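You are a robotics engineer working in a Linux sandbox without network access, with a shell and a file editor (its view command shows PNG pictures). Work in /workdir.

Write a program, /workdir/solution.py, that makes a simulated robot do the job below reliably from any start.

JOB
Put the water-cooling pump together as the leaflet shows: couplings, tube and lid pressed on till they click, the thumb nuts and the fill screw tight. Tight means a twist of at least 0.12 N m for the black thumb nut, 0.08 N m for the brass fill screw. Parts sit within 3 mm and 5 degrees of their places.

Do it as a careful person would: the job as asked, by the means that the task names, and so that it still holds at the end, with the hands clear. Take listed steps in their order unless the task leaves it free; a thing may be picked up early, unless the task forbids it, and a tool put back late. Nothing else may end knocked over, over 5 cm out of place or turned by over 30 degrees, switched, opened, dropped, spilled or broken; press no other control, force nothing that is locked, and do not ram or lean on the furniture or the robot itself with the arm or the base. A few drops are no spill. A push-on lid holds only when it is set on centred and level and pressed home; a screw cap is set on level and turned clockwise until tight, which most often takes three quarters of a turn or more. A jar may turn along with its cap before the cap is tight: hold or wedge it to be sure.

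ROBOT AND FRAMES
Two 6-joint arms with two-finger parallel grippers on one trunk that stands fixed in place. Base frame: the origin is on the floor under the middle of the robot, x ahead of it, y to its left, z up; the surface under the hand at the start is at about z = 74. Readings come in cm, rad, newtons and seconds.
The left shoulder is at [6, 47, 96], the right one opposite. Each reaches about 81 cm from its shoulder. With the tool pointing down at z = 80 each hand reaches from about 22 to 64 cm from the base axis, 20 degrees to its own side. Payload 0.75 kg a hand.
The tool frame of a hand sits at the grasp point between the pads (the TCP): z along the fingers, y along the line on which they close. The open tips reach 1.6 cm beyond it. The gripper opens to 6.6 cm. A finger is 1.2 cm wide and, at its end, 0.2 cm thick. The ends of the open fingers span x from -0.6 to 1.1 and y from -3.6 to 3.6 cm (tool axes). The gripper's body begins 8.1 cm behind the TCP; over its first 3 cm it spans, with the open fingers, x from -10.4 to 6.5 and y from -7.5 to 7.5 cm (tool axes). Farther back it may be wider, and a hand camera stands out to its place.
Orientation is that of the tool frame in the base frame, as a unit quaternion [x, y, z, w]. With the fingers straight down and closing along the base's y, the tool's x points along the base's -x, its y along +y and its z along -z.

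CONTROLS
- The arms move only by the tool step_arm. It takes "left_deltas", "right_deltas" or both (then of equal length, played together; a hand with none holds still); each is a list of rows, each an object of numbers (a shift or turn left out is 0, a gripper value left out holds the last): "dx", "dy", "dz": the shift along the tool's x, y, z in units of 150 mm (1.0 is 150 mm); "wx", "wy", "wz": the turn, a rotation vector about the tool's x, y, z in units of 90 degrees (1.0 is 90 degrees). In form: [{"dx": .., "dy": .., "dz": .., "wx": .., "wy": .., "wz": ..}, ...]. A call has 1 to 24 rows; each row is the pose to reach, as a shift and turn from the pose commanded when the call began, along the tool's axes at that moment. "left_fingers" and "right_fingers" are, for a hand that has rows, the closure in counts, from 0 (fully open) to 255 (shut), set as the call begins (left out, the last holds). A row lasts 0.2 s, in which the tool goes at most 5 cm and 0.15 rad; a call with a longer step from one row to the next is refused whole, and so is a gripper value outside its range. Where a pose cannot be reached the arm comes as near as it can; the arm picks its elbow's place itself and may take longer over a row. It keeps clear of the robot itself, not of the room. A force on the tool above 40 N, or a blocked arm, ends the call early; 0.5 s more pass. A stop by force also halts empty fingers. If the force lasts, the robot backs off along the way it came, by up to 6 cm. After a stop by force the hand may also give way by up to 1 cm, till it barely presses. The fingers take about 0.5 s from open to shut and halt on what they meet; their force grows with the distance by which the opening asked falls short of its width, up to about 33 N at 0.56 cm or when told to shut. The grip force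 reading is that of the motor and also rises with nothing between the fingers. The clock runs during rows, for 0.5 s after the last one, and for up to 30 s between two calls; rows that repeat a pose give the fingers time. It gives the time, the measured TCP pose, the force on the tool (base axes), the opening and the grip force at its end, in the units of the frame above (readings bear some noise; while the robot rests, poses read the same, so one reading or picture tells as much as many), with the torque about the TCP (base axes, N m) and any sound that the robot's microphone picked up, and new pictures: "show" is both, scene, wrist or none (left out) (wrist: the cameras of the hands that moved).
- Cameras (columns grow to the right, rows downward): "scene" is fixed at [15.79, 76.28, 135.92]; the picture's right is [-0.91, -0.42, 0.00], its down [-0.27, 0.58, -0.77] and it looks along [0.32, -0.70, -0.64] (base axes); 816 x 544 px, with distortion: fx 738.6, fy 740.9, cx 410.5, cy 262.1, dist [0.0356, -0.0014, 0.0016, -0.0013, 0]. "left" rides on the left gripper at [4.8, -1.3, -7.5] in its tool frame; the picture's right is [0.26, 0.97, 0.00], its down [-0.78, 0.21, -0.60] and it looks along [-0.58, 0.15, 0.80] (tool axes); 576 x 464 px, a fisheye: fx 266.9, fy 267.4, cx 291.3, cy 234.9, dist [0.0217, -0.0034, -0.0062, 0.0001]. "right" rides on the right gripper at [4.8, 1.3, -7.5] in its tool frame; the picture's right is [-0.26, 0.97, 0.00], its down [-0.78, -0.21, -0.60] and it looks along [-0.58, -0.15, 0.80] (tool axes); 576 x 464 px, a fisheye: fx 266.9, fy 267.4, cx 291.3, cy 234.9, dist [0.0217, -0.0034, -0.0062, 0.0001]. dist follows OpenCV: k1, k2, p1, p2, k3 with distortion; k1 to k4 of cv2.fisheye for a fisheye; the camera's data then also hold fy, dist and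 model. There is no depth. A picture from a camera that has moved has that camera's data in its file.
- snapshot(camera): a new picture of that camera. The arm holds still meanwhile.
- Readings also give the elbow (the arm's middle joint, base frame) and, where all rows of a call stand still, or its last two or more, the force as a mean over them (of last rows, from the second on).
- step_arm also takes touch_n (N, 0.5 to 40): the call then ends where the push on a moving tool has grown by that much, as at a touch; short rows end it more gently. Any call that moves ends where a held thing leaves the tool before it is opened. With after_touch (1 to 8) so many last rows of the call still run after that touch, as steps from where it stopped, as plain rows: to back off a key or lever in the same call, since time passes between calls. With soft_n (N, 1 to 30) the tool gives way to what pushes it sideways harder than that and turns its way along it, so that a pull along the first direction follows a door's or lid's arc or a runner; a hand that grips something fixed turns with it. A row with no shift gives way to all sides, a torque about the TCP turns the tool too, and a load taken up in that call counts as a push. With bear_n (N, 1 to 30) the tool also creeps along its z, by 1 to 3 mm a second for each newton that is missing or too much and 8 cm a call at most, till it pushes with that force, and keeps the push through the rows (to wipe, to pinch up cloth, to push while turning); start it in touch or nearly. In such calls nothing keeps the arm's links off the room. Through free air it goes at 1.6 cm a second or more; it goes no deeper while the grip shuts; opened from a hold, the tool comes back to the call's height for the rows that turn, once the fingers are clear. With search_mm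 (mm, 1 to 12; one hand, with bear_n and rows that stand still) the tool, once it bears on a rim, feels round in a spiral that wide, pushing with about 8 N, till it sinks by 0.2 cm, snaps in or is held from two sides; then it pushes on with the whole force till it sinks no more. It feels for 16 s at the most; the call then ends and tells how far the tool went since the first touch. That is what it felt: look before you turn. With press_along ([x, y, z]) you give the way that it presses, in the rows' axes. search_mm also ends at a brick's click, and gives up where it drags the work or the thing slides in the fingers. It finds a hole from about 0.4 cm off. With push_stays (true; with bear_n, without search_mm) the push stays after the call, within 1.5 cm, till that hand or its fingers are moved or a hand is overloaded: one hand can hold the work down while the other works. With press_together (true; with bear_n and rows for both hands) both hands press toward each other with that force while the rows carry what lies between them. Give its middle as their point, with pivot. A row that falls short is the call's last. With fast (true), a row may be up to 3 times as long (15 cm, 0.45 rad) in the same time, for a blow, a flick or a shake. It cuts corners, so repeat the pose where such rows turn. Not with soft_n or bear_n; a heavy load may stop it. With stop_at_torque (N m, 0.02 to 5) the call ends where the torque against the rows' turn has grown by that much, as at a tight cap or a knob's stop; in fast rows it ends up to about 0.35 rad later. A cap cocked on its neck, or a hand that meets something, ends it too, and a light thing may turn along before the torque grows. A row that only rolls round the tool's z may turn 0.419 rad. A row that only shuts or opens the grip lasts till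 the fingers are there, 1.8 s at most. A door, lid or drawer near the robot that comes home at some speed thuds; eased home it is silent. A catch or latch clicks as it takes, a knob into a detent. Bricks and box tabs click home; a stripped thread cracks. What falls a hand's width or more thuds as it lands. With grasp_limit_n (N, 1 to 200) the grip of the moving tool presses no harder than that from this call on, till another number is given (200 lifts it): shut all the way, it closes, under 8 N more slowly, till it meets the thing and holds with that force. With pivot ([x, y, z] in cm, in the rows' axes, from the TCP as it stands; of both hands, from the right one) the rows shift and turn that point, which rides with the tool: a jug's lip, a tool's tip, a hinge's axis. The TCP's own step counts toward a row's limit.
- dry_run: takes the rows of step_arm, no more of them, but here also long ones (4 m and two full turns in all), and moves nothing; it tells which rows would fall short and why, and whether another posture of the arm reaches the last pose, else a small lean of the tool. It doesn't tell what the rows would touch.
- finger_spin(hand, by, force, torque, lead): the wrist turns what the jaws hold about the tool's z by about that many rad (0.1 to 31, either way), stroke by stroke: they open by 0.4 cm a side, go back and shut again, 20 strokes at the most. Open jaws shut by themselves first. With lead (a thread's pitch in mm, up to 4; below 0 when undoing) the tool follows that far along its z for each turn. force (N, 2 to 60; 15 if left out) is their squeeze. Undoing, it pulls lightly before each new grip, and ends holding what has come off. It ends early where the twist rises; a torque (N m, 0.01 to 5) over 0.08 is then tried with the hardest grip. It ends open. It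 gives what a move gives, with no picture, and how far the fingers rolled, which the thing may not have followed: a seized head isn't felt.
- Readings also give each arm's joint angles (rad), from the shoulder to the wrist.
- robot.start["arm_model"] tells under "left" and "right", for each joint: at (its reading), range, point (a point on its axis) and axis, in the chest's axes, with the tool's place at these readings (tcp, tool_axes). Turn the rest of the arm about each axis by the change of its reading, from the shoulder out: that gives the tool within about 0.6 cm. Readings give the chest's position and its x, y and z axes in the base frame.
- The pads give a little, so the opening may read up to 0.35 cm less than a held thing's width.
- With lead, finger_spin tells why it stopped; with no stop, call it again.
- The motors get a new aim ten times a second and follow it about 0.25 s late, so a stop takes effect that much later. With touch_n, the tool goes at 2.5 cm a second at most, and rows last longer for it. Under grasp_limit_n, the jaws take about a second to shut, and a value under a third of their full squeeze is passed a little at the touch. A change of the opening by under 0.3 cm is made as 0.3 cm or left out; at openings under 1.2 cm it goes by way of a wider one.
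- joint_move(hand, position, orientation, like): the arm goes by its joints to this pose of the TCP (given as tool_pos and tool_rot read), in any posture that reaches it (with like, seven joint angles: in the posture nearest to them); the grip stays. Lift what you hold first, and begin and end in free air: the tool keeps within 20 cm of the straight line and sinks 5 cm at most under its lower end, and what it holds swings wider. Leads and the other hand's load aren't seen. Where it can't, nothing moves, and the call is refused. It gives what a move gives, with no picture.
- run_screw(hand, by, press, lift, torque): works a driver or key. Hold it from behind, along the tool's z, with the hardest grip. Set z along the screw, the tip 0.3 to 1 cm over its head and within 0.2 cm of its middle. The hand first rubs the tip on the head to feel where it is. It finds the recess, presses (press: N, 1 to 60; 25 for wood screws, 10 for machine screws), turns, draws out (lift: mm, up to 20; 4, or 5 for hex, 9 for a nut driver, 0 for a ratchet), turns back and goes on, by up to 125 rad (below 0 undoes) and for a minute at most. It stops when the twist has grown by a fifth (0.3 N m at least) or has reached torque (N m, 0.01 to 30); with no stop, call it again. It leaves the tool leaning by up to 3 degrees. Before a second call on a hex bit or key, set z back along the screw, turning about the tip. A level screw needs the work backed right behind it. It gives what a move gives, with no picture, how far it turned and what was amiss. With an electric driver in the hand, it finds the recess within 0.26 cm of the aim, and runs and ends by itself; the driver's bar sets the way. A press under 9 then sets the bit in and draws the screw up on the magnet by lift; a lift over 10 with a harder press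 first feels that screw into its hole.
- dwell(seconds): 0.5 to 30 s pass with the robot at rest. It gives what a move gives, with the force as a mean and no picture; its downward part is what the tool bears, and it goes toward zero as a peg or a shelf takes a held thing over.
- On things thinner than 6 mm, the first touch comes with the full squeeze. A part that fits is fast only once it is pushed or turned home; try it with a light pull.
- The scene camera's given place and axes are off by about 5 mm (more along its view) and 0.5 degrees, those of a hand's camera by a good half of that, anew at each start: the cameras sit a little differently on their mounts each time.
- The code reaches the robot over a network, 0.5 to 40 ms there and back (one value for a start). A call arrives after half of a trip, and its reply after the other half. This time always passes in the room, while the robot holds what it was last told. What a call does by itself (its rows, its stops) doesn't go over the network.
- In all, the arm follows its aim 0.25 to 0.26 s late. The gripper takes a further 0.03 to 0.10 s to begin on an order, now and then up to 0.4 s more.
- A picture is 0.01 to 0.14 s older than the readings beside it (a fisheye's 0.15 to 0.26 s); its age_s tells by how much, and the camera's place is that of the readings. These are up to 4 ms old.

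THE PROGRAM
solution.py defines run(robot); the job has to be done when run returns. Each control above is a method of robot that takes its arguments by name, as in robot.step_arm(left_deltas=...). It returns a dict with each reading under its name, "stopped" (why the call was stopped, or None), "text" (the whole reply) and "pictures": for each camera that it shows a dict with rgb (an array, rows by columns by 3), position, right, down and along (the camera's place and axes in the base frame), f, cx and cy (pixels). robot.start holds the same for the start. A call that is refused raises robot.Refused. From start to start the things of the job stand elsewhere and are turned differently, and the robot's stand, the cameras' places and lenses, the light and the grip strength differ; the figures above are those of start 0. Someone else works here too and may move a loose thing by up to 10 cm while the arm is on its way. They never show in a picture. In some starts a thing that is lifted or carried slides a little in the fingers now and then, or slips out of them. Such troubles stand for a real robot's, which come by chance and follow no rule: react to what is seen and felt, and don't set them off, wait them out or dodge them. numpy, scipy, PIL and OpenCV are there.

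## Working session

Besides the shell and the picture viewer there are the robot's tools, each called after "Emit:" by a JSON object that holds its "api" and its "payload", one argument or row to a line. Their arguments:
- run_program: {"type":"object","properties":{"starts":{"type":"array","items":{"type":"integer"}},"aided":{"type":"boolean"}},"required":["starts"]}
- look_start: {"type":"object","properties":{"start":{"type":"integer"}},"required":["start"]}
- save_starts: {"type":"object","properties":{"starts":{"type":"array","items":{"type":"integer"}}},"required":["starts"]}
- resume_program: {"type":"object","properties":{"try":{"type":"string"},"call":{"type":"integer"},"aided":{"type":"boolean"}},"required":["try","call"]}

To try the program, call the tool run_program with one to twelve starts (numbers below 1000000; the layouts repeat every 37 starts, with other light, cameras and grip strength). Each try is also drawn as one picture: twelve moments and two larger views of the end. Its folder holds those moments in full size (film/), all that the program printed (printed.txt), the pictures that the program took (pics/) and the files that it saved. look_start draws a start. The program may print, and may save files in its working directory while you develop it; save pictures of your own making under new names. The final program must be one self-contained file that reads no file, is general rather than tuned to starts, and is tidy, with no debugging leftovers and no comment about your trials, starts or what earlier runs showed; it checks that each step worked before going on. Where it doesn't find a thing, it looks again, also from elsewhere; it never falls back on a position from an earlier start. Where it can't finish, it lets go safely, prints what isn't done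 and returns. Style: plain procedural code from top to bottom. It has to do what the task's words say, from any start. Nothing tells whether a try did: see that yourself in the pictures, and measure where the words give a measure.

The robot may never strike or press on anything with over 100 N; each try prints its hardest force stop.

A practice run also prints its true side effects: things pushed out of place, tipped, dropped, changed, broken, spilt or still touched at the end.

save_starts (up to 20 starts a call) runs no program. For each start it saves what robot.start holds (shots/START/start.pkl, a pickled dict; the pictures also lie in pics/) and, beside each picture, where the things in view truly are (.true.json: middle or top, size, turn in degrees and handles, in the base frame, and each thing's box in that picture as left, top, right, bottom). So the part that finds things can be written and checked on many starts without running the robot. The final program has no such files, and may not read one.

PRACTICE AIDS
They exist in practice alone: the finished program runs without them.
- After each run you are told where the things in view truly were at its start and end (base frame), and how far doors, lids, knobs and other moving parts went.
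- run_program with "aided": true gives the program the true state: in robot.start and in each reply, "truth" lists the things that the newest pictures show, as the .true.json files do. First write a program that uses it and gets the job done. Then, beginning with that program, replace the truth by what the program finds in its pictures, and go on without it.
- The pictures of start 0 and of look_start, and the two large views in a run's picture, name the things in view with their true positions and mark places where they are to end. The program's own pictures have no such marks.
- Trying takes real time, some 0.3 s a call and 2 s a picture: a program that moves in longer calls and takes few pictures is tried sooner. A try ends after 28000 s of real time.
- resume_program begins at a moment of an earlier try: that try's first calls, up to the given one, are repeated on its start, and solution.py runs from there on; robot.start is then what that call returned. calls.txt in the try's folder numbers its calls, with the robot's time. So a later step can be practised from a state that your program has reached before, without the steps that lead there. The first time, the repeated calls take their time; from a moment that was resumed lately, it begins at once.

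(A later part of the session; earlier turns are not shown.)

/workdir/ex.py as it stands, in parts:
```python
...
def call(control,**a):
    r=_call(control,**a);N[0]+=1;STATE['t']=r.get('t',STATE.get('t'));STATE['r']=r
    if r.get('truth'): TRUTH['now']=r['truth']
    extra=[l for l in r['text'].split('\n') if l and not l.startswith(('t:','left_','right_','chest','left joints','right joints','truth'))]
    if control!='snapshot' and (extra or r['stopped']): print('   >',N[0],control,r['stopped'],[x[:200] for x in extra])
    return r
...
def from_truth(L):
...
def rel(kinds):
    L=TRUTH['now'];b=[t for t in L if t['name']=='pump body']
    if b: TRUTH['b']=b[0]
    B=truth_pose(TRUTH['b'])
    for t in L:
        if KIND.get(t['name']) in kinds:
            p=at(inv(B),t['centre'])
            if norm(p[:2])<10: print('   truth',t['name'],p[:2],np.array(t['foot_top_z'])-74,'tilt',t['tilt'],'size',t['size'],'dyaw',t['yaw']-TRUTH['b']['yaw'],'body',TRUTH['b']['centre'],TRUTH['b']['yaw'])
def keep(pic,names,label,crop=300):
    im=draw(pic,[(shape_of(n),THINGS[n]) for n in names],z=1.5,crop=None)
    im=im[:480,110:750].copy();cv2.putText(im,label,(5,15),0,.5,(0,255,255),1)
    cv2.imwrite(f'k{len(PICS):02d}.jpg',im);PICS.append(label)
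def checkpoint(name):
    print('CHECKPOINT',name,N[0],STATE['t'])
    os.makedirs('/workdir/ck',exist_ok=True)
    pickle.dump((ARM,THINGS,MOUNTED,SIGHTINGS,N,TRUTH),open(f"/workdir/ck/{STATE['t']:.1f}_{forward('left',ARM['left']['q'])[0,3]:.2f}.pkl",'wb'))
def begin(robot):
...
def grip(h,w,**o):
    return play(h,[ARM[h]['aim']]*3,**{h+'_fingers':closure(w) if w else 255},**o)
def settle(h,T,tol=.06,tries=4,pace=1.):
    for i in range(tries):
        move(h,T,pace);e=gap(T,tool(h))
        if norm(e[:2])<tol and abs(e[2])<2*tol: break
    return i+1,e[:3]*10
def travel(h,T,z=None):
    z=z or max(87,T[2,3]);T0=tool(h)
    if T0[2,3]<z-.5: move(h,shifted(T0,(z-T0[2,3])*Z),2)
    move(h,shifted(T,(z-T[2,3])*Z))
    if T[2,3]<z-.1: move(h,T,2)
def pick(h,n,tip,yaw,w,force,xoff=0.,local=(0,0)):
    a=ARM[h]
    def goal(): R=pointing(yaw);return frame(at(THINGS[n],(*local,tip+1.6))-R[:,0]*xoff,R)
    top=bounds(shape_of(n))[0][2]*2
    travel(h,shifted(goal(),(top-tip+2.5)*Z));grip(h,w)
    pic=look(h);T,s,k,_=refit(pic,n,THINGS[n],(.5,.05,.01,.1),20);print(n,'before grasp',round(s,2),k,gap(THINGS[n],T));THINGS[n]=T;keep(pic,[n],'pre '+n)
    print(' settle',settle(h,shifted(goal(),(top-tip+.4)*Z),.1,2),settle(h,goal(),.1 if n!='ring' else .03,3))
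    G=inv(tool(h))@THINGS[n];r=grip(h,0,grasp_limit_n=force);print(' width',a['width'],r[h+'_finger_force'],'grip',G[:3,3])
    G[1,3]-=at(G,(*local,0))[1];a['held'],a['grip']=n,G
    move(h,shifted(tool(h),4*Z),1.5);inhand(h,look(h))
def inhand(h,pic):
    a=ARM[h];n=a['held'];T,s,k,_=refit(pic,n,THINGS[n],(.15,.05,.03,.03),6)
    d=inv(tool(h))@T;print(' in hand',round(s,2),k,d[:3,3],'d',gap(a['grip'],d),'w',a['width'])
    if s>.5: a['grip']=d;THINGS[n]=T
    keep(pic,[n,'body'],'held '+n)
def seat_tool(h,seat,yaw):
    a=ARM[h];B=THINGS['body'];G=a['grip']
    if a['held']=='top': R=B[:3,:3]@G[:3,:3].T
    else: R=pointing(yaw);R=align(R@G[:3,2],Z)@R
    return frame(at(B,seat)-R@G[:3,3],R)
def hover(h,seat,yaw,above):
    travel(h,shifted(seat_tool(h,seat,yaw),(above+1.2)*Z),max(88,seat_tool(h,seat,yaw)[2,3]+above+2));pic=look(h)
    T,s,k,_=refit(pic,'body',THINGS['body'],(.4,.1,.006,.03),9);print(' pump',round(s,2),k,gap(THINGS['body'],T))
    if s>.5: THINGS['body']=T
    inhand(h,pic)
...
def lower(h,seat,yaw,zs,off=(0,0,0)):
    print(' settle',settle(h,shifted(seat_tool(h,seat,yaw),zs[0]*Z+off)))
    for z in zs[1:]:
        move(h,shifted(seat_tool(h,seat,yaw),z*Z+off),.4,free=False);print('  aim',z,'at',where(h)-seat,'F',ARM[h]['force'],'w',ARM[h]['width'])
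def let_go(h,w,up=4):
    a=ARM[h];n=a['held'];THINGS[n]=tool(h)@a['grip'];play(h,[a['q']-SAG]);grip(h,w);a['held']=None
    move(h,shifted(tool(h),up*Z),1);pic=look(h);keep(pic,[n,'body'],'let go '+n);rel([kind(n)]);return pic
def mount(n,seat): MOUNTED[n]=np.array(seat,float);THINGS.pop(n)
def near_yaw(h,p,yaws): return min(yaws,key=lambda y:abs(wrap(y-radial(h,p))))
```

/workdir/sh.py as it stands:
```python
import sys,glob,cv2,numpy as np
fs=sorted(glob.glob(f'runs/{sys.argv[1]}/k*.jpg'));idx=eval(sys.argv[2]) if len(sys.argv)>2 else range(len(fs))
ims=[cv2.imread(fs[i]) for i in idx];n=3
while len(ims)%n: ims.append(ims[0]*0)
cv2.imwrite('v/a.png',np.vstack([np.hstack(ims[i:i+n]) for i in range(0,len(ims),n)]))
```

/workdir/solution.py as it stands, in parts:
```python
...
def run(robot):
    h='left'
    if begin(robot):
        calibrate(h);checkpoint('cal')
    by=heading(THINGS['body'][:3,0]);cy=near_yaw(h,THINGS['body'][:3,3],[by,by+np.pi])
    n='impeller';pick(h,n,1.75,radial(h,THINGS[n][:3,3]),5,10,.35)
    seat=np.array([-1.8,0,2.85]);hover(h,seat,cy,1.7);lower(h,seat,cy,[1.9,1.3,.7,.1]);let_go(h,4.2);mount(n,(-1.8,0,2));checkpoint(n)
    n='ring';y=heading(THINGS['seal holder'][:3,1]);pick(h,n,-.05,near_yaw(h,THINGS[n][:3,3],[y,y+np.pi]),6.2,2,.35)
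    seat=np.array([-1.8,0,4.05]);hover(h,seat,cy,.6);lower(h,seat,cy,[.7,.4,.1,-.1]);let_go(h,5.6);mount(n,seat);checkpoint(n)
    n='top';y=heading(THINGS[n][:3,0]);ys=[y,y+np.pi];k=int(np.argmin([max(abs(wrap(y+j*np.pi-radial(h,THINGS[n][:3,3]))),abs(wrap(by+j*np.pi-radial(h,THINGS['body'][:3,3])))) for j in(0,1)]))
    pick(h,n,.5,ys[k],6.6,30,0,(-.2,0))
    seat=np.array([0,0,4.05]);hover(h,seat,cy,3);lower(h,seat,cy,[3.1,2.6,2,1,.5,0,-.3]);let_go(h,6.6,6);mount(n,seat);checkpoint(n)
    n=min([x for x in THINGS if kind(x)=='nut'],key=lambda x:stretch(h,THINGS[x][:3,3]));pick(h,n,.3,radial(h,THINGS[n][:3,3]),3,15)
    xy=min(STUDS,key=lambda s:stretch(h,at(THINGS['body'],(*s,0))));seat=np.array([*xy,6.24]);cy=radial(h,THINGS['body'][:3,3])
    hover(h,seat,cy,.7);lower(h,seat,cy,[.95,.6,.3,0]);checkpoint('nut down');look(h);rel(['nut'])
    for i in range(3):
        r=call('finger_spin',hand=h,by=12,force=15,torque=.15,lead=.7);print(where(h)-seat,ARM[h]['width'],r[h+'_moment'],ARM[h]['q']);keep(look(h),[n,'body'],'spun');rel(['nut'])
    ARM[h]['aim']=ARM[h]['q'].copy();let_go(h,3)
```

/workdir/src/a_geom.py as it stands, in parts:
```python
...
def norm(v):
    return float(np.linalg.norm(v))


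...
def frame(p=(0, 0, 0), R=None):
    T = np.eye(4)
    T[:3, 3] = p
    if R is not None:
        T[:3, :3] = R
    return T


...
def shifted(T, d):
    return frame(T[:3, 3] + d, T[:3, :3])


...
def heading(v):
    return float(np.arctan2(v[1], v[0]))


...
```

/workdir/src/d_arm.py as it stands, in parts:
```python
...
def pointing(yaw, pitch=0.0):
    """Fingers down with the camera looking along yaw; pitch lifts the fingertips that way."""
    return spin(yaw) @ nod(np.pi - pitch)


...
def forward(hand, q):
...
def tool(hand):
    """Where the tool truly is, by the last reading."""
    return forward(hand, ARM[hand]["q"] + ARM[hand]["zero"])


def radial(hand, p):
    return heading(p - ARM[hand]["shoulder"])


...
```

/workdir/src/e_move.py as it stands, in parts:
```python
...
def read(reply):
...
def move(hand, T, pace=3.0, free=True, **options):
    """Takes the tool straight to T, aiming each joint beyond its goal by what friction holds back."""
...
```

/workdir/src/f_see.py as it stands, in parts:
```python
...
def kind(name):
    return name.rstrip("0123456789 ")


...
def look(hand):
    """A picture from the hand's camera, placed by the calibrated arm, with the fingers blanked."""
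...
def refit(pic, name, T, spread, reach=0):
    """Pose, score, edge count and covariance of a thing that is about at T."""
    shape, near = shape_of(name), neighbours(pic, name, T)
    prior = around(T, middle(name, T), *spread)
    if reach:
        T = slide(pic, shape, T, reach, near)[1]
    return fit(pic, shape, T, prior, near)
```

Emit:
{"api": "run_program", "payload": {
  "starts": [7],
  "aided": true
}}

```text
start 7: the program ran to its end; ended at 263 s after 130 calls; force stops 3, the hardest at 50 N; side effects: none; picture: runs/010_start7/film.png
truly, at the start (base frame, cm): pump body middle [38.3, 10.3, 77.4], turned 89.0 degrees; orange impeller middle [49.9, 17.0, 75.1], turned -111.0 degrees; red seal ring middle [30.0, 24.7, 75.5], turned -101.0 degrees; white pump top middle [46.2, 29.2, 75.6], turned -127.0 degrees; blue strainer middle [37.2, -2.6, 76.8], turned -43.0 degrees; black thumb nut middle [44.6, -4.9, 74.7], turned -29.0 degrees; black thumb nut middle [24.0, -20.9, 74.7], turned -111.0 degrees; black thumb nut middle [28.2, -22.2, 74.7], turned -148.0 degrees; black thumb nut middle [25.1, 5.6, 74.7], turned 46.0 degrees; chrome hose coupling middle [46.4, -10.1, 74.9], turned -79.0 degrees; chrome hose coupling middle [49.8, 9.0, 74.9], turned 176.0 degrees; clear reservoir tube middle [25.2, -12.3, 76.3], turned 167.0 degrees; black reservoir lid middle [28.3, -28.5, 75.0], turned -119.0 degrees; brass fill screw middle [44.5, -17.4, 75.0], turned -13.0 degrees; fitting holder middle [36.6, -18.0, 74.7], turned -90.0 degrees; seal holder middle [30.0, 24.7, 74.9], turned -101.0 degrees
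truly, at the end (base frame, cm): pump body middle [38.0, 10.5, 77.4], turned 87.0 degrees; orange impeller middle [37.9, 8.7, 77.9], turned -164.0 degrees; red seal ring middle [29.9, 24.8, 75.5], turned -101.0 degrees; white pump top middle [49.1, 23.6, 75.6], turned -125.0 degrees; blue strainer middle [37.2, -2.6, 76.8], turned -43.0 degrees; black thumb nut middle [44.6, -4.9, 74.7], turned -29.0 degrees; black thumb nut middle [24.0, -20.9, 74.7], turned -111.0 degrees; black thumb nut middle [28.2, -22.2, 74.7], turned -148.0 degrees; black thumb nut middle [36.4, 16.6, 81.4], turned -5.0 degrees; chrome hose coupling middle [46.4, -10.1, 74.9], turned -79.0 degrees; chrome hose coupling middle [49.8, 9.0, 74.9], turned 176.0 degrees; clear reservoir tube middle [25.2, -12.3, 76.3], turned 167.0 degrees; black reservoir lid middle [28.3, -28.5, 75.0], turned -119.0 degrees; brass fill screw middle [44.5, -17.4, 75.0], turned -13.0 degrees; seal holder middle [30.0, 24.7, 74.9], turned -101.0 degrees; key switch middle [34.7, -46.9, 75.5], turned -90.0 degrees
'stops so far: 3, the hardest at 50 N']
 pump 0.77 254 [ 0.07 -0.15 -0.01  0.   -0.    0.01]
 in hand 0.62 35 [-0.08  0.03  2.43] d [ 0.   -0.    0.    0.01  0.01 -0.  ] w 1.48
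   > 113 step_arm None ['stops so far: 3, the hardest at 50 N']
   > 114 step_arm None ['stops so far: 3, the hardest at 50 N']
   > 115 step_arm None ['stops so far: 3, the hardest at 50 N']
   > 116 step_arm None ['stops so far: 3, the hardest at 50 N']
 settle (4, array([ 0.41, -0.26,  0.62]))
   > 117 step_arm None ['stops so far: 3, the hardest at 50 N']
  aim 0.6 at [-0.08  0.06  0.63] F [ 1.7 -1.6  4.2] w 1.48
   > 118 step_arm None ['stops so far: 3, the hardest at 50 N']
  aim 0.3 at [ 0.02 -0.13  0.4 ] F [-3.7  2.8  5.3] w 1.51
   > 119 step_arm None ['stops so far: 3, the hardest at 50 N']
  aim 0 at [-0.01 -0.14  0.36] F [ 1.1  0.7 10.6] w 1.51
CHECKPOINT nut down 119 202.7
   truth black thumb nut [6.01 1.92] [6.7 8.2] tilt 0 size [1.6, 1.6, 1.5] dyaw -13.0 body [38.0, 10.5, 77.4] 87.0
   > 121 finger_spin the twist at the wrist rose to the torque asked for ['stops so far: 3, the hardest at 50 N', 'fingers rolled: 0.384', 'strokes: 2', 'stopped: the twist at the wrist rose to the torque asked for']
[0.14 0.07 0.43] 2.52 [-0.11, -0.1, 0.0] [-0.83  0.42  1.81  0.08  0.83  0.79]
   truth black thumb nut [6.01 1.92] [6.7 8.2] tilt 0 size [1.6, 1.6, 1.5] dyaw -35.0 body [38.0, 10.5, 77.4] 87.0
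   > 123 finger_spin the twist at the wrist rose to the torque asked for ['stops so far: 3, the hardest at 50 N', 'fingers rolled: 0.454', 'strokes: 2', 'stopped: the twist at the wrist rose to the torque asked for']
[0.03 0.08 0.4 ] 4.55 [0.05, 0.12, -0.04] [-0.83  0.42  1.81  0.08  0.81  1.82]
   truth black thumb nut [6.01 1.92] [6.7 8.2] tilt 0 size [1.6, 1.6, 1.5] dyaw -62.0 body [38.0, 10.5, 77.4] 87.0
   > 125 finger_spin the arm has no room for the strokes ['stops so far: 3, the hardest at 50 N', 'fingers rolled: 0.489', 'strokes: 3', 'stopped: the arm has no room for the strokes']
[ 0.05 -0.07  0.46] 1.51 [-0.09, 0.18, 0.06] [-0.85  0.42  1.81  0.13  0.81  3.06]
   truth black thumb nut [6.01 1.92] [6.7 8.2] tilt 0 size [1.6, 1.6, 1.5] dyaw -91.0 body [38.0, 10.5, 77.4] 87.0
   > 127 step_arm None ['stops so far: 3, the hardest at 50 N']
   > 128 step_arm None ['stops so far: 3, the hardest at 50 N']
   > 129 step_arm None ['stops so far: 3, the hardest at 50 N']
   truth black thumb nut [6.01 1.92] [6.7 8.2] tilt 0 size [1.6, 1.6, 1.5] dyaw -92.0 body [38.0, 10.5, 77.4] 87.0
```

```bash
cd /workdir && sed -i "s/'right joints','truth'/'right joints','truth','stops so far'/" ex.py && grep -v "None \['stops so" runs/010_start7/printed.txt | cut -c1-330 | head -70; python3 sh.py 010_start7 'range(12)'
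```

```text
left mount 0.9859742521688084
right mount 0.975
23 zero [ 0.58 -0.18 -0.22 -2.01  2.46  1.61]
24 zero [ 0.24 -0.17 -0.23 -2.03  2.48  1.59]
CHECKPOINT cal 15 33.2
impeller before grasp 0.96 110 [-0.06  0.18  0.03 -0.   -0.01 -0.04]
 settle (2, array([-0.33,  0.22,  0.23])) (1, array([0.05, 0.16, 0.01]))
 width 3.25 8.2 grip [ 0.32 -0.01  3.35]
 in hand 0.97 119 [0.4  0.03 3.35] d [ 0.08  0.03  0.   -0.   -0.   -0.  ] w 3.25
 pump 0.92 358 [ 0.07  0.04  0.04 -0.    0.   -0.  ]
 in hand 0.95 118 [0.39 0.03 3.32] d [-0.01 -0.01 -0.04 -0.   -0.01  0.  ] w 3.25
 settle (2, array([-0.01,  0.52,  0.22]))
  aim 1.3 at [ 0.07 -0.06  1.29] F [-1.1  1.8  3.7] w 3.25
  aim 0.7 at [-0.04  0.05  0.77] F [-3.8  5.4  3.2] w 3.25
  aim 0.1 at [-0.08  0.04  0.13] F [ 1.3 -2.2  2.6] w 3.25
   truth orange impeller [-1.7   0.07] [2.8 5.1] tilt 0 size [3.4, 3.4, 2.3] dyaw -256.0 body [38.3, 10.3, 77.4] 89.0
CHECKPOINT impeller 38 70.5
ring before grasp 1.0 263 [-0.72 -0.43 -0.   -0.   -0.   -0.  ]
 settle (1, array([ 0.14, -0.64,  0.33])) (3, array([ 2.24, -0.84,  0.82]))
 width 4.86 3.6 grip [0.6  0.04 1.63]
   > 49 step_arm stopped in row 4 (left hand): the held thing left the tool; the commanded pose is now the measured one ['stopped in row 4 (left hand): the held thing left the tool; the commanded pose is now the measured one']
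 in hand 0.09 176 [ 0.71 -0.22  1.63] d [ 0.11 -0.22  0.   -0.01  0.    0.  ] w 1.98
 pump 0.78 265 [-0.13  0.12  0.01  0.    0.   -0.  ]
 in hand 0.26 135 [ 0.31 -0.08  1.63] d [-0.29 -0.08  0.   -0.01 -0.02  0.  ] w 0.0
 settle (4, array([ 1.65, -0.82,  3.76]))
  aim 0.4 at [-0.1  -0.19  1.06] F [ 0.   0.9 18.3] w 0.0
  aim 0.1 at [-0.1  -0.19  1.05] F [-3.3  4.5 22.7] w 0.0
  aim -0.1 at [-0.11 -0.2   1.05] F [ 0.3  2.3 26.2] w 0.0
CHECKPOINT ring 65 115.6
top before grasp 0.04 340 [ 0.73 -0.31  0.01 -0.   -0.    0.04]
   > 73 step_arm stopped in row 6 (left hand): the force on the tool passed its limit at 50 N (the readings are from after the stop); the commanded pose is now the measured one ['stops so far: 1, the hardest at 50 N', 'stopped in row 6 (left hand): the force on the tool passed its limit at 50 N (the readings are from after the s
   > 74 step_arm stopped in row 7 (left hand): the force on the tool passed its limit at 40 N (the readings are from after the stop); the commanded pose is now the measured one ['stops so far: 2, the hardest at 50 N', 'stopped in row 7 (left hand): the force on the tool passed its limit at 40 N (the readings are from after the s
   > 75 step_arm stopped in row 7 (left hand): the force on the tool passed its limit at 40 N (the readings are from after the stop); the commanded pose is now the measured one ['stops so far: 3, the hardest at 50 N', 'stopped in row 7 (left hand): the force on the tool passed its limit at 40 N (the readings are from after the s
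 settle (1, array([-0.  , -0.55,  0.03])) (3, array([ 9.8 , -4.98, 27.18]))
 width 0.0 21.7 grip [0.48 1.33 4.75]
 in hand 0.03 152 [0.4  0.16 4.75] d [-0.07  0.17 -0.   -0.   -0.01  0.01] w 0.0
 pump 0.0 0 [0. 0. 0. 0. 0. 0.]
 in hand 0.17 159 [0.58 0.22 4.73] d [ 0.11  0.23 -0.02 -0.    0.01  0.  ] w 0.0
 settle (4, array([ 0.21, -0.48, -0.28]))
  aim 2.6 at [0.03 0.05 2.61] F [ 0.3 -0.9  3.2] w 0.0
  aim 2 at [0.02 0.   1.99] F [ 1.1 -1.9  3.2] w 0.0
  aim 1 at [0.09 0.06 0.96] F [ 1.5 -2.3  3.6] w 0.0
  aim 0.5 at [0.14 0.05 0.4 ] F [-2.   1.7  2.7] w 0.0
  aim 0 at [ 0.09  0.   -0.09] F [-8.4 10.2  0.8] w 0.0
  aim -0.3 at [-0.11 -0.22 -0.16] F [0.1 0.7 2.9] w 0.0
CHECKPOINT top 97 170.4
nut 4 before grasp 0.86 52 [-0.95 -0.5   0.   -0.    0.    0.  ]
   > 103 step_arm None ["left hand out of reach, approached as far as the arm can: row 2 (row 2: the arm would meet the robot's body; short by 0.4 cm and 0.0 rad)", 'stops so far: 3, the hardest at 50 N']
   > 104 step_arm None ["left hand out of reach, approached as far as the arm can: row 1 (row 1: the arm would meet the robot's body; short by 1.2 cm and 0.017 rad)", 'stops so far: 3, the hardest at 50 N']
   > 105 step_arm None ["left hand out of reach, approached as far as the arm can: row 1 (row 1: the arm would meet the robot's body; short by 1.2 cm and 0.017 rad)", 'stops so far: 3, the hardest at 50 N']
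 settle (1, array([ 0.55, -0.38,  0.19])) (3, array([ 1.93, -0.72,  5.6 ]))
 width 1.48 14.6 grip [ 0.16 -0.16  2.46]
 in hand 0.9 35 [-0.08  0.03  2.43] d [-0.25  0.03 -0.03  0.03  0.05  0.  ] w 1.48
 pump 0.77 254 [ 0.07 -0.15 -0.01  0.   -0.    0.01]
 in hand 0.62 35 [-0.08  0.03  2.43] d [ 0.   -0.    0.    0.01  0.01 -0.  ] w 1.48
 settle (4, array([ 0.41, -0.26,  0.62]))
  aim 0.6 at [-0.08  0.06  0.63] F [ 1.7 -1.6  4.2] w 1.48
  aim 0.3 at [ 0.02 -0.13  0.4 ] F [-3.7  2.8  5.3] w 1.51
  aim 0 at [-0.01 -0.14  0.36] F [ 1.1  0.7 10.6] w 1.51
CHECKPOINT nut down 119 202.7
   truth black thumb nut [6.01 1.92] [6.7 8.2] tilt 0 size [1.6, 1.6, 1.5] dyaw -13.0 body [38.0, 10.5, 77.4] 87.0
   > 121 finger_spin the twist at the wrist rose to the torque asked for ['stops so far: 3, the hardest at 50 N', 'fingers rolled: 0.384', 'strokes: 2', 'stopped: the twist at the wrist rose to the torque asked for']
[0.14 0.07 0.43] 2.52 [-0.11, -0.1, 0.0] [-0.83  0.42  1.81  0.08  0.83  0.79]
   truth black thumb nut [6.01 1.92] [6.7 8.2] tilt 0 size [1.6, 1.6, 1.5] dyaw -35.0 body [38.0, 10.5, 77.4] 87.0
   > 123 finger_spin the twist at the wrist rose to the torque asked for ['stops so far: 3, the hardest at 50 N', 'fingers rolled: 0.454', 'strokes: 2', 'stopped: the twist at the wrist rose to the torque asked for']
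[0.03 0.08 0.4 ] 4.55 [0.05, 0.12, -0.04] [-0.83  0.42  1.81  0.08  0.81  1.82]
   truth black thumb nut [6.01 1.92] [6.7 8.2] tilt 0 size [1.6, 1.6, 1.5] dyaw -62.0 body [38.0, 10.5, 77.4] 87.0
   > 125 finger_spin the arm has no room for the strokes ['stops so far: 3, the hardest at 50 N', 'fingers rolled: 0.489', 'strokes: 3', 'stopped: the arm has no room for the strokes']
[ 0.05 -0.07  0.46] 1.51 [-0.09, 0.18, 0.06] [-0.85  0.42  1.81  0.13  0.81  3.06]
   truth black thumb nut [6.01 1.92] [6.7 8.2] tilt 0 size [1.6, 1.6, 1.5] dyaw -91.0 body [38.0, 10.5, 77.4] 87.0
```

View /workdir/v/a.png

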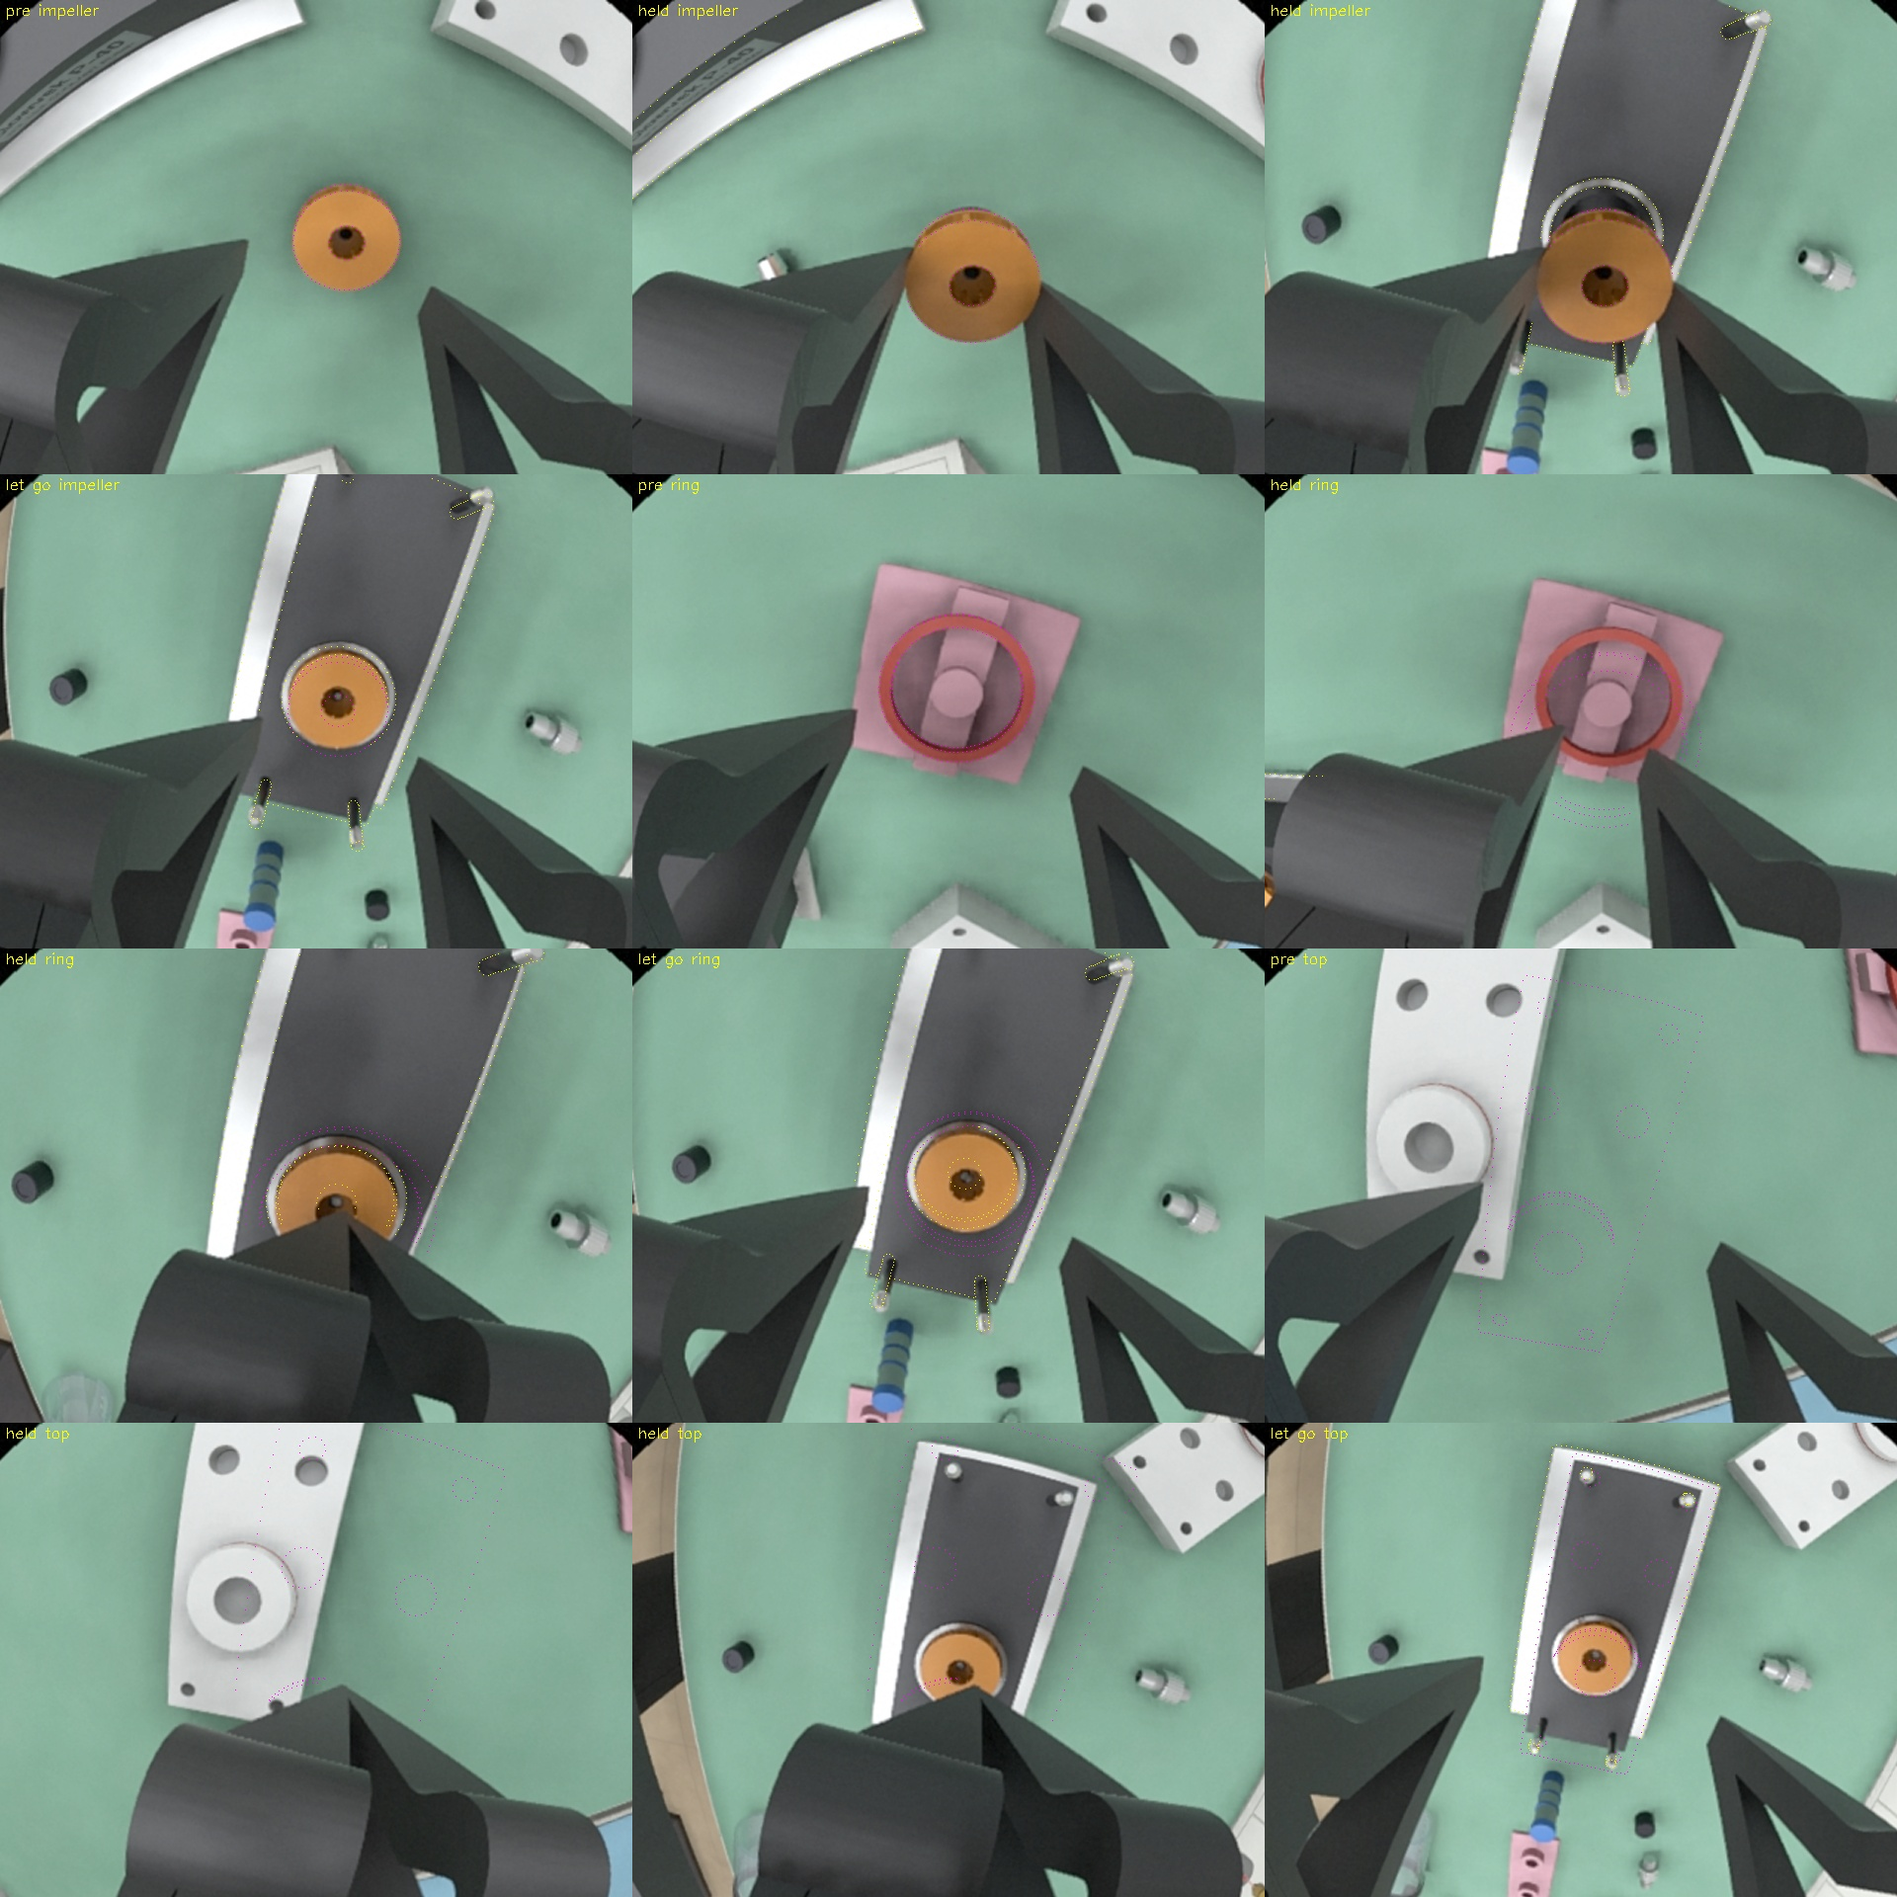

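```bash
cd /workdir && python3 - <<'E'
s=open('ex.py').read()
s=s.replace("""    pic=look(h);T,s,k,_=refit(pic,n,THINGS[n],(.5,.05,.01,.1),20);print""","""    pic=look(h);T,s,k,_=refit(pic,n,THINGS[n],(.8,.05,.01,.1),25)
    if s<.55:
        C=[v for m,v in from_truth(TRUTH['now']).items() if kind(m)==kind(n)];THINGS[n]=min(C,key=lambda v:norm(v[:3,3]-THINGS[n][:3,3]));print('MOVED',n,THINGS[n][:3,3])
        travel(h,shifted(goal(),(top-tip+2.5)*Z));pic=look(h);T,s,k,_=refit(pic,n,THINGS[n],(.8,.05,.01,.1),30);assert s>.55
    print""")
s=s.replace("settle(h,goal(),.1 if n!='ring' else .03,3)","settle(h,goal(),.1,4)")
s=s.replace("""    if s>.5: a['grip']=d;THINGS[n]=T
    keep(pic,[n,'body'],'held '+n)""","""    if s>.5: a['grip']=d;THINGS[n]=T
    keep(pic,[n,'body'],'held '+n);assert a['width']>.5 and s>.3""")
open('ex.py','w').write(s)
s=open('solution.py').read()
s=s.replace("""    n='impeller';pick(h,n,1.75,radial(h,THINGS[n][:3,3]),5,10,.35)
    seat=np.array([-1.8,0,2.85]);hover(h,seat,cy,1.7);lower(h,seat,cy,[1.9,1.3,.7,.1]);let_go(h,4.2);mount(n,(-1.8,0,2));checkpoint(n)
""","    MOUNTED['impeller'][2]=2.78\n").replace("pick(h,n,-.05,near_yaw(h,THINGS[n][:3,3],[y,y+np.pi]),6.2,2,.35)","pick(h,n,-.2,near_yaw(h,THINGS[n][:3,3],[y,y+np.pi]),6.2,3,.1)").replace("[.7,.4,.1,-.1]","[1.2,.7,.4,.2,0]").replace("pick(h,n,.3,radial(h,THINGS[n][:3,3]),3,15)","pick(h,n,.3,radial(h,THINGS[n][:3,3])+.8,3,15)")
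s=s.replace("    for i in range(3):","    for i in range(2):").replace("rel(['nut'])\n    ARM","rel(['nut'])\n        a=ARM[h];a['aim']=a['q'].copy();grip(h,3);q=a['q'].copy();q[5]=0;move(h,forward(h,q+a['zero']));settle(h,seat_tool(h,seat+.2*Z,cy))\n    ARM")
open('solution.py','w').write(s)
E
sed -n 38,39p runs/010_start7/calls.txt; ls ck
```

```text
38 70.5 s snapshot
39 72.0 s step_arm
115.6_38.21.pkl
170.4_38.44.pkl
202.7_36.23.pkl
33.2_38.83.pkl
70.5_38.04.pkl
```

Emit:
{"api": "resume_program", "payload": {
  "try": "010_start7",
  "call": 38,
  "aided": true
}}

```text
start 7: the program crashed; ended at 88 s after 10 calls; force stops 0; side effects: none; picture: runs/011_start7/film.png
truly, at the start (base frame, cm): pump body middle [38.3, 10.3, 77.4], turned 89.0 degrees; orange impeller middle [49.9, 17.0, 75.1], turned -111.0 degrees; red seal ring middle [30.0, 24.7, 75.5], turned -101.0 degrees; white pump top middle [46.2, 29.2, 75.6], turned -127.0 degrees; blue strainer middle [37.2, -2.6, 76.8], turned -43.0 degrees; black thumb nut middle [44.6, -4.9, 74.7], turned -29.0 degrees; black thumb nut middle [24.0, -20.9, 74.7], turned -111.0 degrees; black thumb nut middle [28.2, -22.2, 74.7], turned -148.0 degrees; black thumb nut middle [25.1, 5.6, 74.7], turned 46.0 degrees; chrome hose coupling middle [46.4, -10.1, 74.9], turned -79.0 degrees; chrome hose coupling middle [49.8, 9.0, 74.9], turned 176.0 degrees; clear reservoir tube middle [25.2, -12.3, 76.3], turned 167.0 degrees; black reservoir lid middle [28.3, -28.5, 75.0], turned -119.0 degrees; brass fill screw middle [44.5, -17.4, 75.0], turned -13.0 degrees; fitting holder middle [36.6, -18.0, 74.7], turned -90.0 degrees; seal holder middle [30.0, 24.7, 74.9], turned -101.0 degrees
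truly, at the end (base frame, cm): pump body middle [38.3, 10.3, 77.4], turned 89.0 degrees; orange impeller middle [38.2, 8.6, 77.9], turned -167.0 degrees; red seal ring middle [29.9, 24.7, 75.5], turned -101.0 degrees; white pump top middle [46.2, 29.2, 75.6], turned -127.0 degrees; blue strainer middle [37.2, -2.6, 76.8], turned -43.0 degrees; black thumb nut middle [44.6, -4.9, 74.7], turned -29.0 degrees; black thumb nut middle [24.0, -20.9, 74.7], turned -111.0 degrees; black thumb nut middle [28.2, -22.2, 74.7], turned -148.0 degrees; black thumb nut middle [25.1, 5.6, 74.7], turned 46.0 degrees; chrome hose coupling middle [46.4, -10.1, 74.9], turned -79.0 degrees; chrome hose coupling middle [49.8, 9.0, 74.9], turned 176.0 degrees; clear reservoir tube middle [25.2, -12.3, 76.3], turned 167.0 degrees; black reservoir lid middle [28.3, -28.5, 75.0], turned -119.0 degrees; brass fill screw middle [44.5, -17.4, 75.0], turned -13.0 degrees; seal holder middle [30.0, 24.7, 74.9], turned -101.0 degrees; key switch middle [34.7, -46.9, 75.5], turned -90.0 degrees
ring before grasp 0.99 265 [-0.75 -0.43  0.01 -0.   -0.   -0.  ]
 settle (1, array([-0.68, -0.02,  0.52])) (1, array([ 0.19, -0.61,  0.88]))
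 width 4.86 3.5 grip [0.13 0.06 1.49]
   > 47 step_arm stopped in row 4 (left hand): the held thing left the tool; the commanded pose is now the measured one ['stopped in row 4 (left hand): the held thing left the tool; the commanded pose is now the measured one']
 in hand 0.05 178 [ 0.22 -0.07  1.49] d [ 0.09 -0.07  0.   -0.   -0.01 -0.  ] w 3.17
Traceback (most recent call last):
  File "solution.py", line 9, in run
    n='ring';y=heading(THINGS['seal holder'][:3,1]);pick(h,n,-.2,near_yaw(h,THINGS[n][:3,3],[y,y+np.pi]),6.2,3,.1)
                                                    ~~~~^^^^^^^^^^^^^^^^^^^^^^^^^^^^^^^^^^^^^^^^^^^^^^^^^^^^^^^^^^
  File "/workdir/ex.py", line 98, in pick
    move(h,shifted(tool(h),4*Z),1.5);inhand(h,look(h))
                                     ~~~~~~^^^^^^^^^^^
  File "/workdir/ex.py", line 103, in inhand
    keep(pic,[n,'body'],'held '+n);assert a['width']>.5 and s>.3
                                          ^^^^^^^^^^^^^^^^^^^^^^
AssertionError
```

```bash
cd /workdir && cp solution.py exp1.py && cat > solution.py <<'E'
import sys; sys.path.insert(0,'/workdir')
from ex import *
def run(robot):
    h='left';begin(robot);a=ARM[h];n='ring'
    y=heading(THINGS['seal holder'][:3,1]);y=near_yaw(h,THINGS[n][:3,3],[y,y+np.pi])
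    goal=lambda:frame(at(THINGS[n],(0,0,1.3)),pointing(y))
    travel(h,shifted(goal(),3*Z))
    for f in (3,7,15,33):
        grip(h,6.3,grasp_limit_n=f);move(h,shifted(goal(),3*Z));pic=look(h);T,s,k,_=refit(pic,n,THINGS[n],(.8,.05,.01,.1),25);THINGS[n]=T;print(s,T[:3,3])
        settle(h,shifted(goal(),1*Z),.1,2);print(settle(h,goal(),.1,3))
        r=grip(h,0,grasp_limit_n=f);print(f,a['width'],r[h+'_finger_force']);r=call('dwell',seconds=2);print(f,a['width'],r[h+'_finger_force']);keep(look(h),['body'],f'shut {f}')
        move(h,shifted(goal(),.4*Z),.3);print(a['width'],a['force'],gap(goal(),tool(h)));keep(look(h),['body'],f'up {f}');print([t for t in TRUTH['now'] if 'ring' in t['name']])
        move(h,shifted(goal(),1.5*Z),.5);print(a['width'],a['force']);keep(look(h),['body'],f'up2 {f}');print([t for t in TRUTH['now'] if 'ring' in t['name']])
        if a['width']>3 and not STATE['r'].get('stopped') and [t for t in TRUTH['now'] if 'ring' in t['name']][0]['centre'][2]>76: move(h,shifted(goal(),.1*Z),.5)
E
```

```text
(no output)
```

Emit:
{"api": "resume_program", "payload": {
  "try": "010_start7",
  "call": 38,
  "aided": true
}}

```text
start 7: the program crashed; ended at 70 s after 0 calls; force stops 0; side effects: none; picture: runs/012_start7/film.png
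truly, at the start (base frame, cm): pump body middle [38.3, 10.3, 77.4], turned 89.0 degrees; orange impeller middle [49.9, 17.0, 75.1], turned -111.0 degrees; red seal ring middle [30.0, 24.7, 75.5], turned -101.0 degrees; white pump top middle [46.2, 29.2, 75.6], turned -127.0 degrees; blue strainer middle [37.2, -2.6, 76.8], turned -43.0 degrees; black thumb nut middle [44.6, -4.9, 74.7], turned -29.0 degrees; black thumb nut middle [24.0, -20.9, 74.7], turned -111.0 degrees; black thumb nut middle [28.2, -22.2, 74.7], turned -148.0 degrees; black thumb nut middle [25.1, 5.6, 74.7], turned 46.0 degrees; chrome hose coupling middle [46.4, -10.1, 74.9], turned -79.0 degrees; chrome hose coupling middle [49.8, 9.0, 74.9], turned 176.0 degrees; clear reservoir tube middle [25.2, -12.3, 76.3], turned 167.0 degrees; black reservoir lid middle [28.3, -28.5, 75.0], turned -119.0 degrees; brass fill screw middle [44.5, -17.4, 75.0], turned -13.0 degrees; fitting holder middle [36.6, -18.0, 74.7], turned -90.0 degrees; seal holder middle [30.0, 24.7, 74.9], turned -101.0 degrees
truly, at the end (base frame, cm): pump body middle [38.3, 10.3, 77.4], turned 89.0 degrees; orange impeller middle [38.2, 8.6, 77.9], turned -167.0 degrees; red seal ring middle [30.0, 24.7, 75.5], turned -101.0 degrees; white pump top middle [46.2, 29.2, 75.6], turned -127.0 degrees; blue strainer middle [37.2, -2.6, 76.8], turned -43.0 degrees; black thumb nut middle [44.6, -4.9, 74.7], turned -29.0 degrees; black thumb nut middle [24.0, -20.9, 74.7], turned -111.0 degrees; black thumb nut middle [28.2, -22.2, 74.7], turned -148.0 degrees; black thumb nut middle [25.1, 5.6, 74.7], turned 46.0 degrees; chrome hose coupling middle [46.4, -10.1, 74.9], turned -79.0 degrees; chrome hose coupling middle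 [49.8, 9.0, 74.9], turned 176.0 degrees; clear reservoir tube middle [25.2, -12.3, 76.3], turned 167.0 degrees; black reservoir lid middle [28.3, -28.5, 75.0], turned -119.0 degrees; brass fill screw middle [44.5, -17.4, 75.0], turned -13.0 degrees; seal holder middle [30.0, 24.7, 74.9], turned -101.0 degrees; key switch middle [34.7, -46.9, 75.5], turned -90.0 degrees
Traceback (most recent call last):
  File "solution.py", line 4, in run
    h='left';begin(robot);a=ARM[h];n='ring'
             ~~~~~^^^^^^^
  File "/workdir/ex.py", line 45, in begin
    for a,b in zip((ARM,THINGS,MOUNTED,SIGHTINGS,N,TRUTH),pickle.load(open(f,'rb'))):
                                                                      ~~~~^^^^^^^^
FileNotFoundError: [Errno 2] No such file or directory: '/workdir/ck/70.5_38.03.pkl'
```

```bash
cd /workdir && python3 sh.py 012_start7 '[0,1,2,3,4,5,9,10,11]'
```

```text
Traceback (most recent call last):
  File "/workdir/sh.py", line 3, in <module>
    ims=[cv2.imread(fs[i]) for i in idx];n=3
                    ~~^^^
IndexError: list index out of range
```

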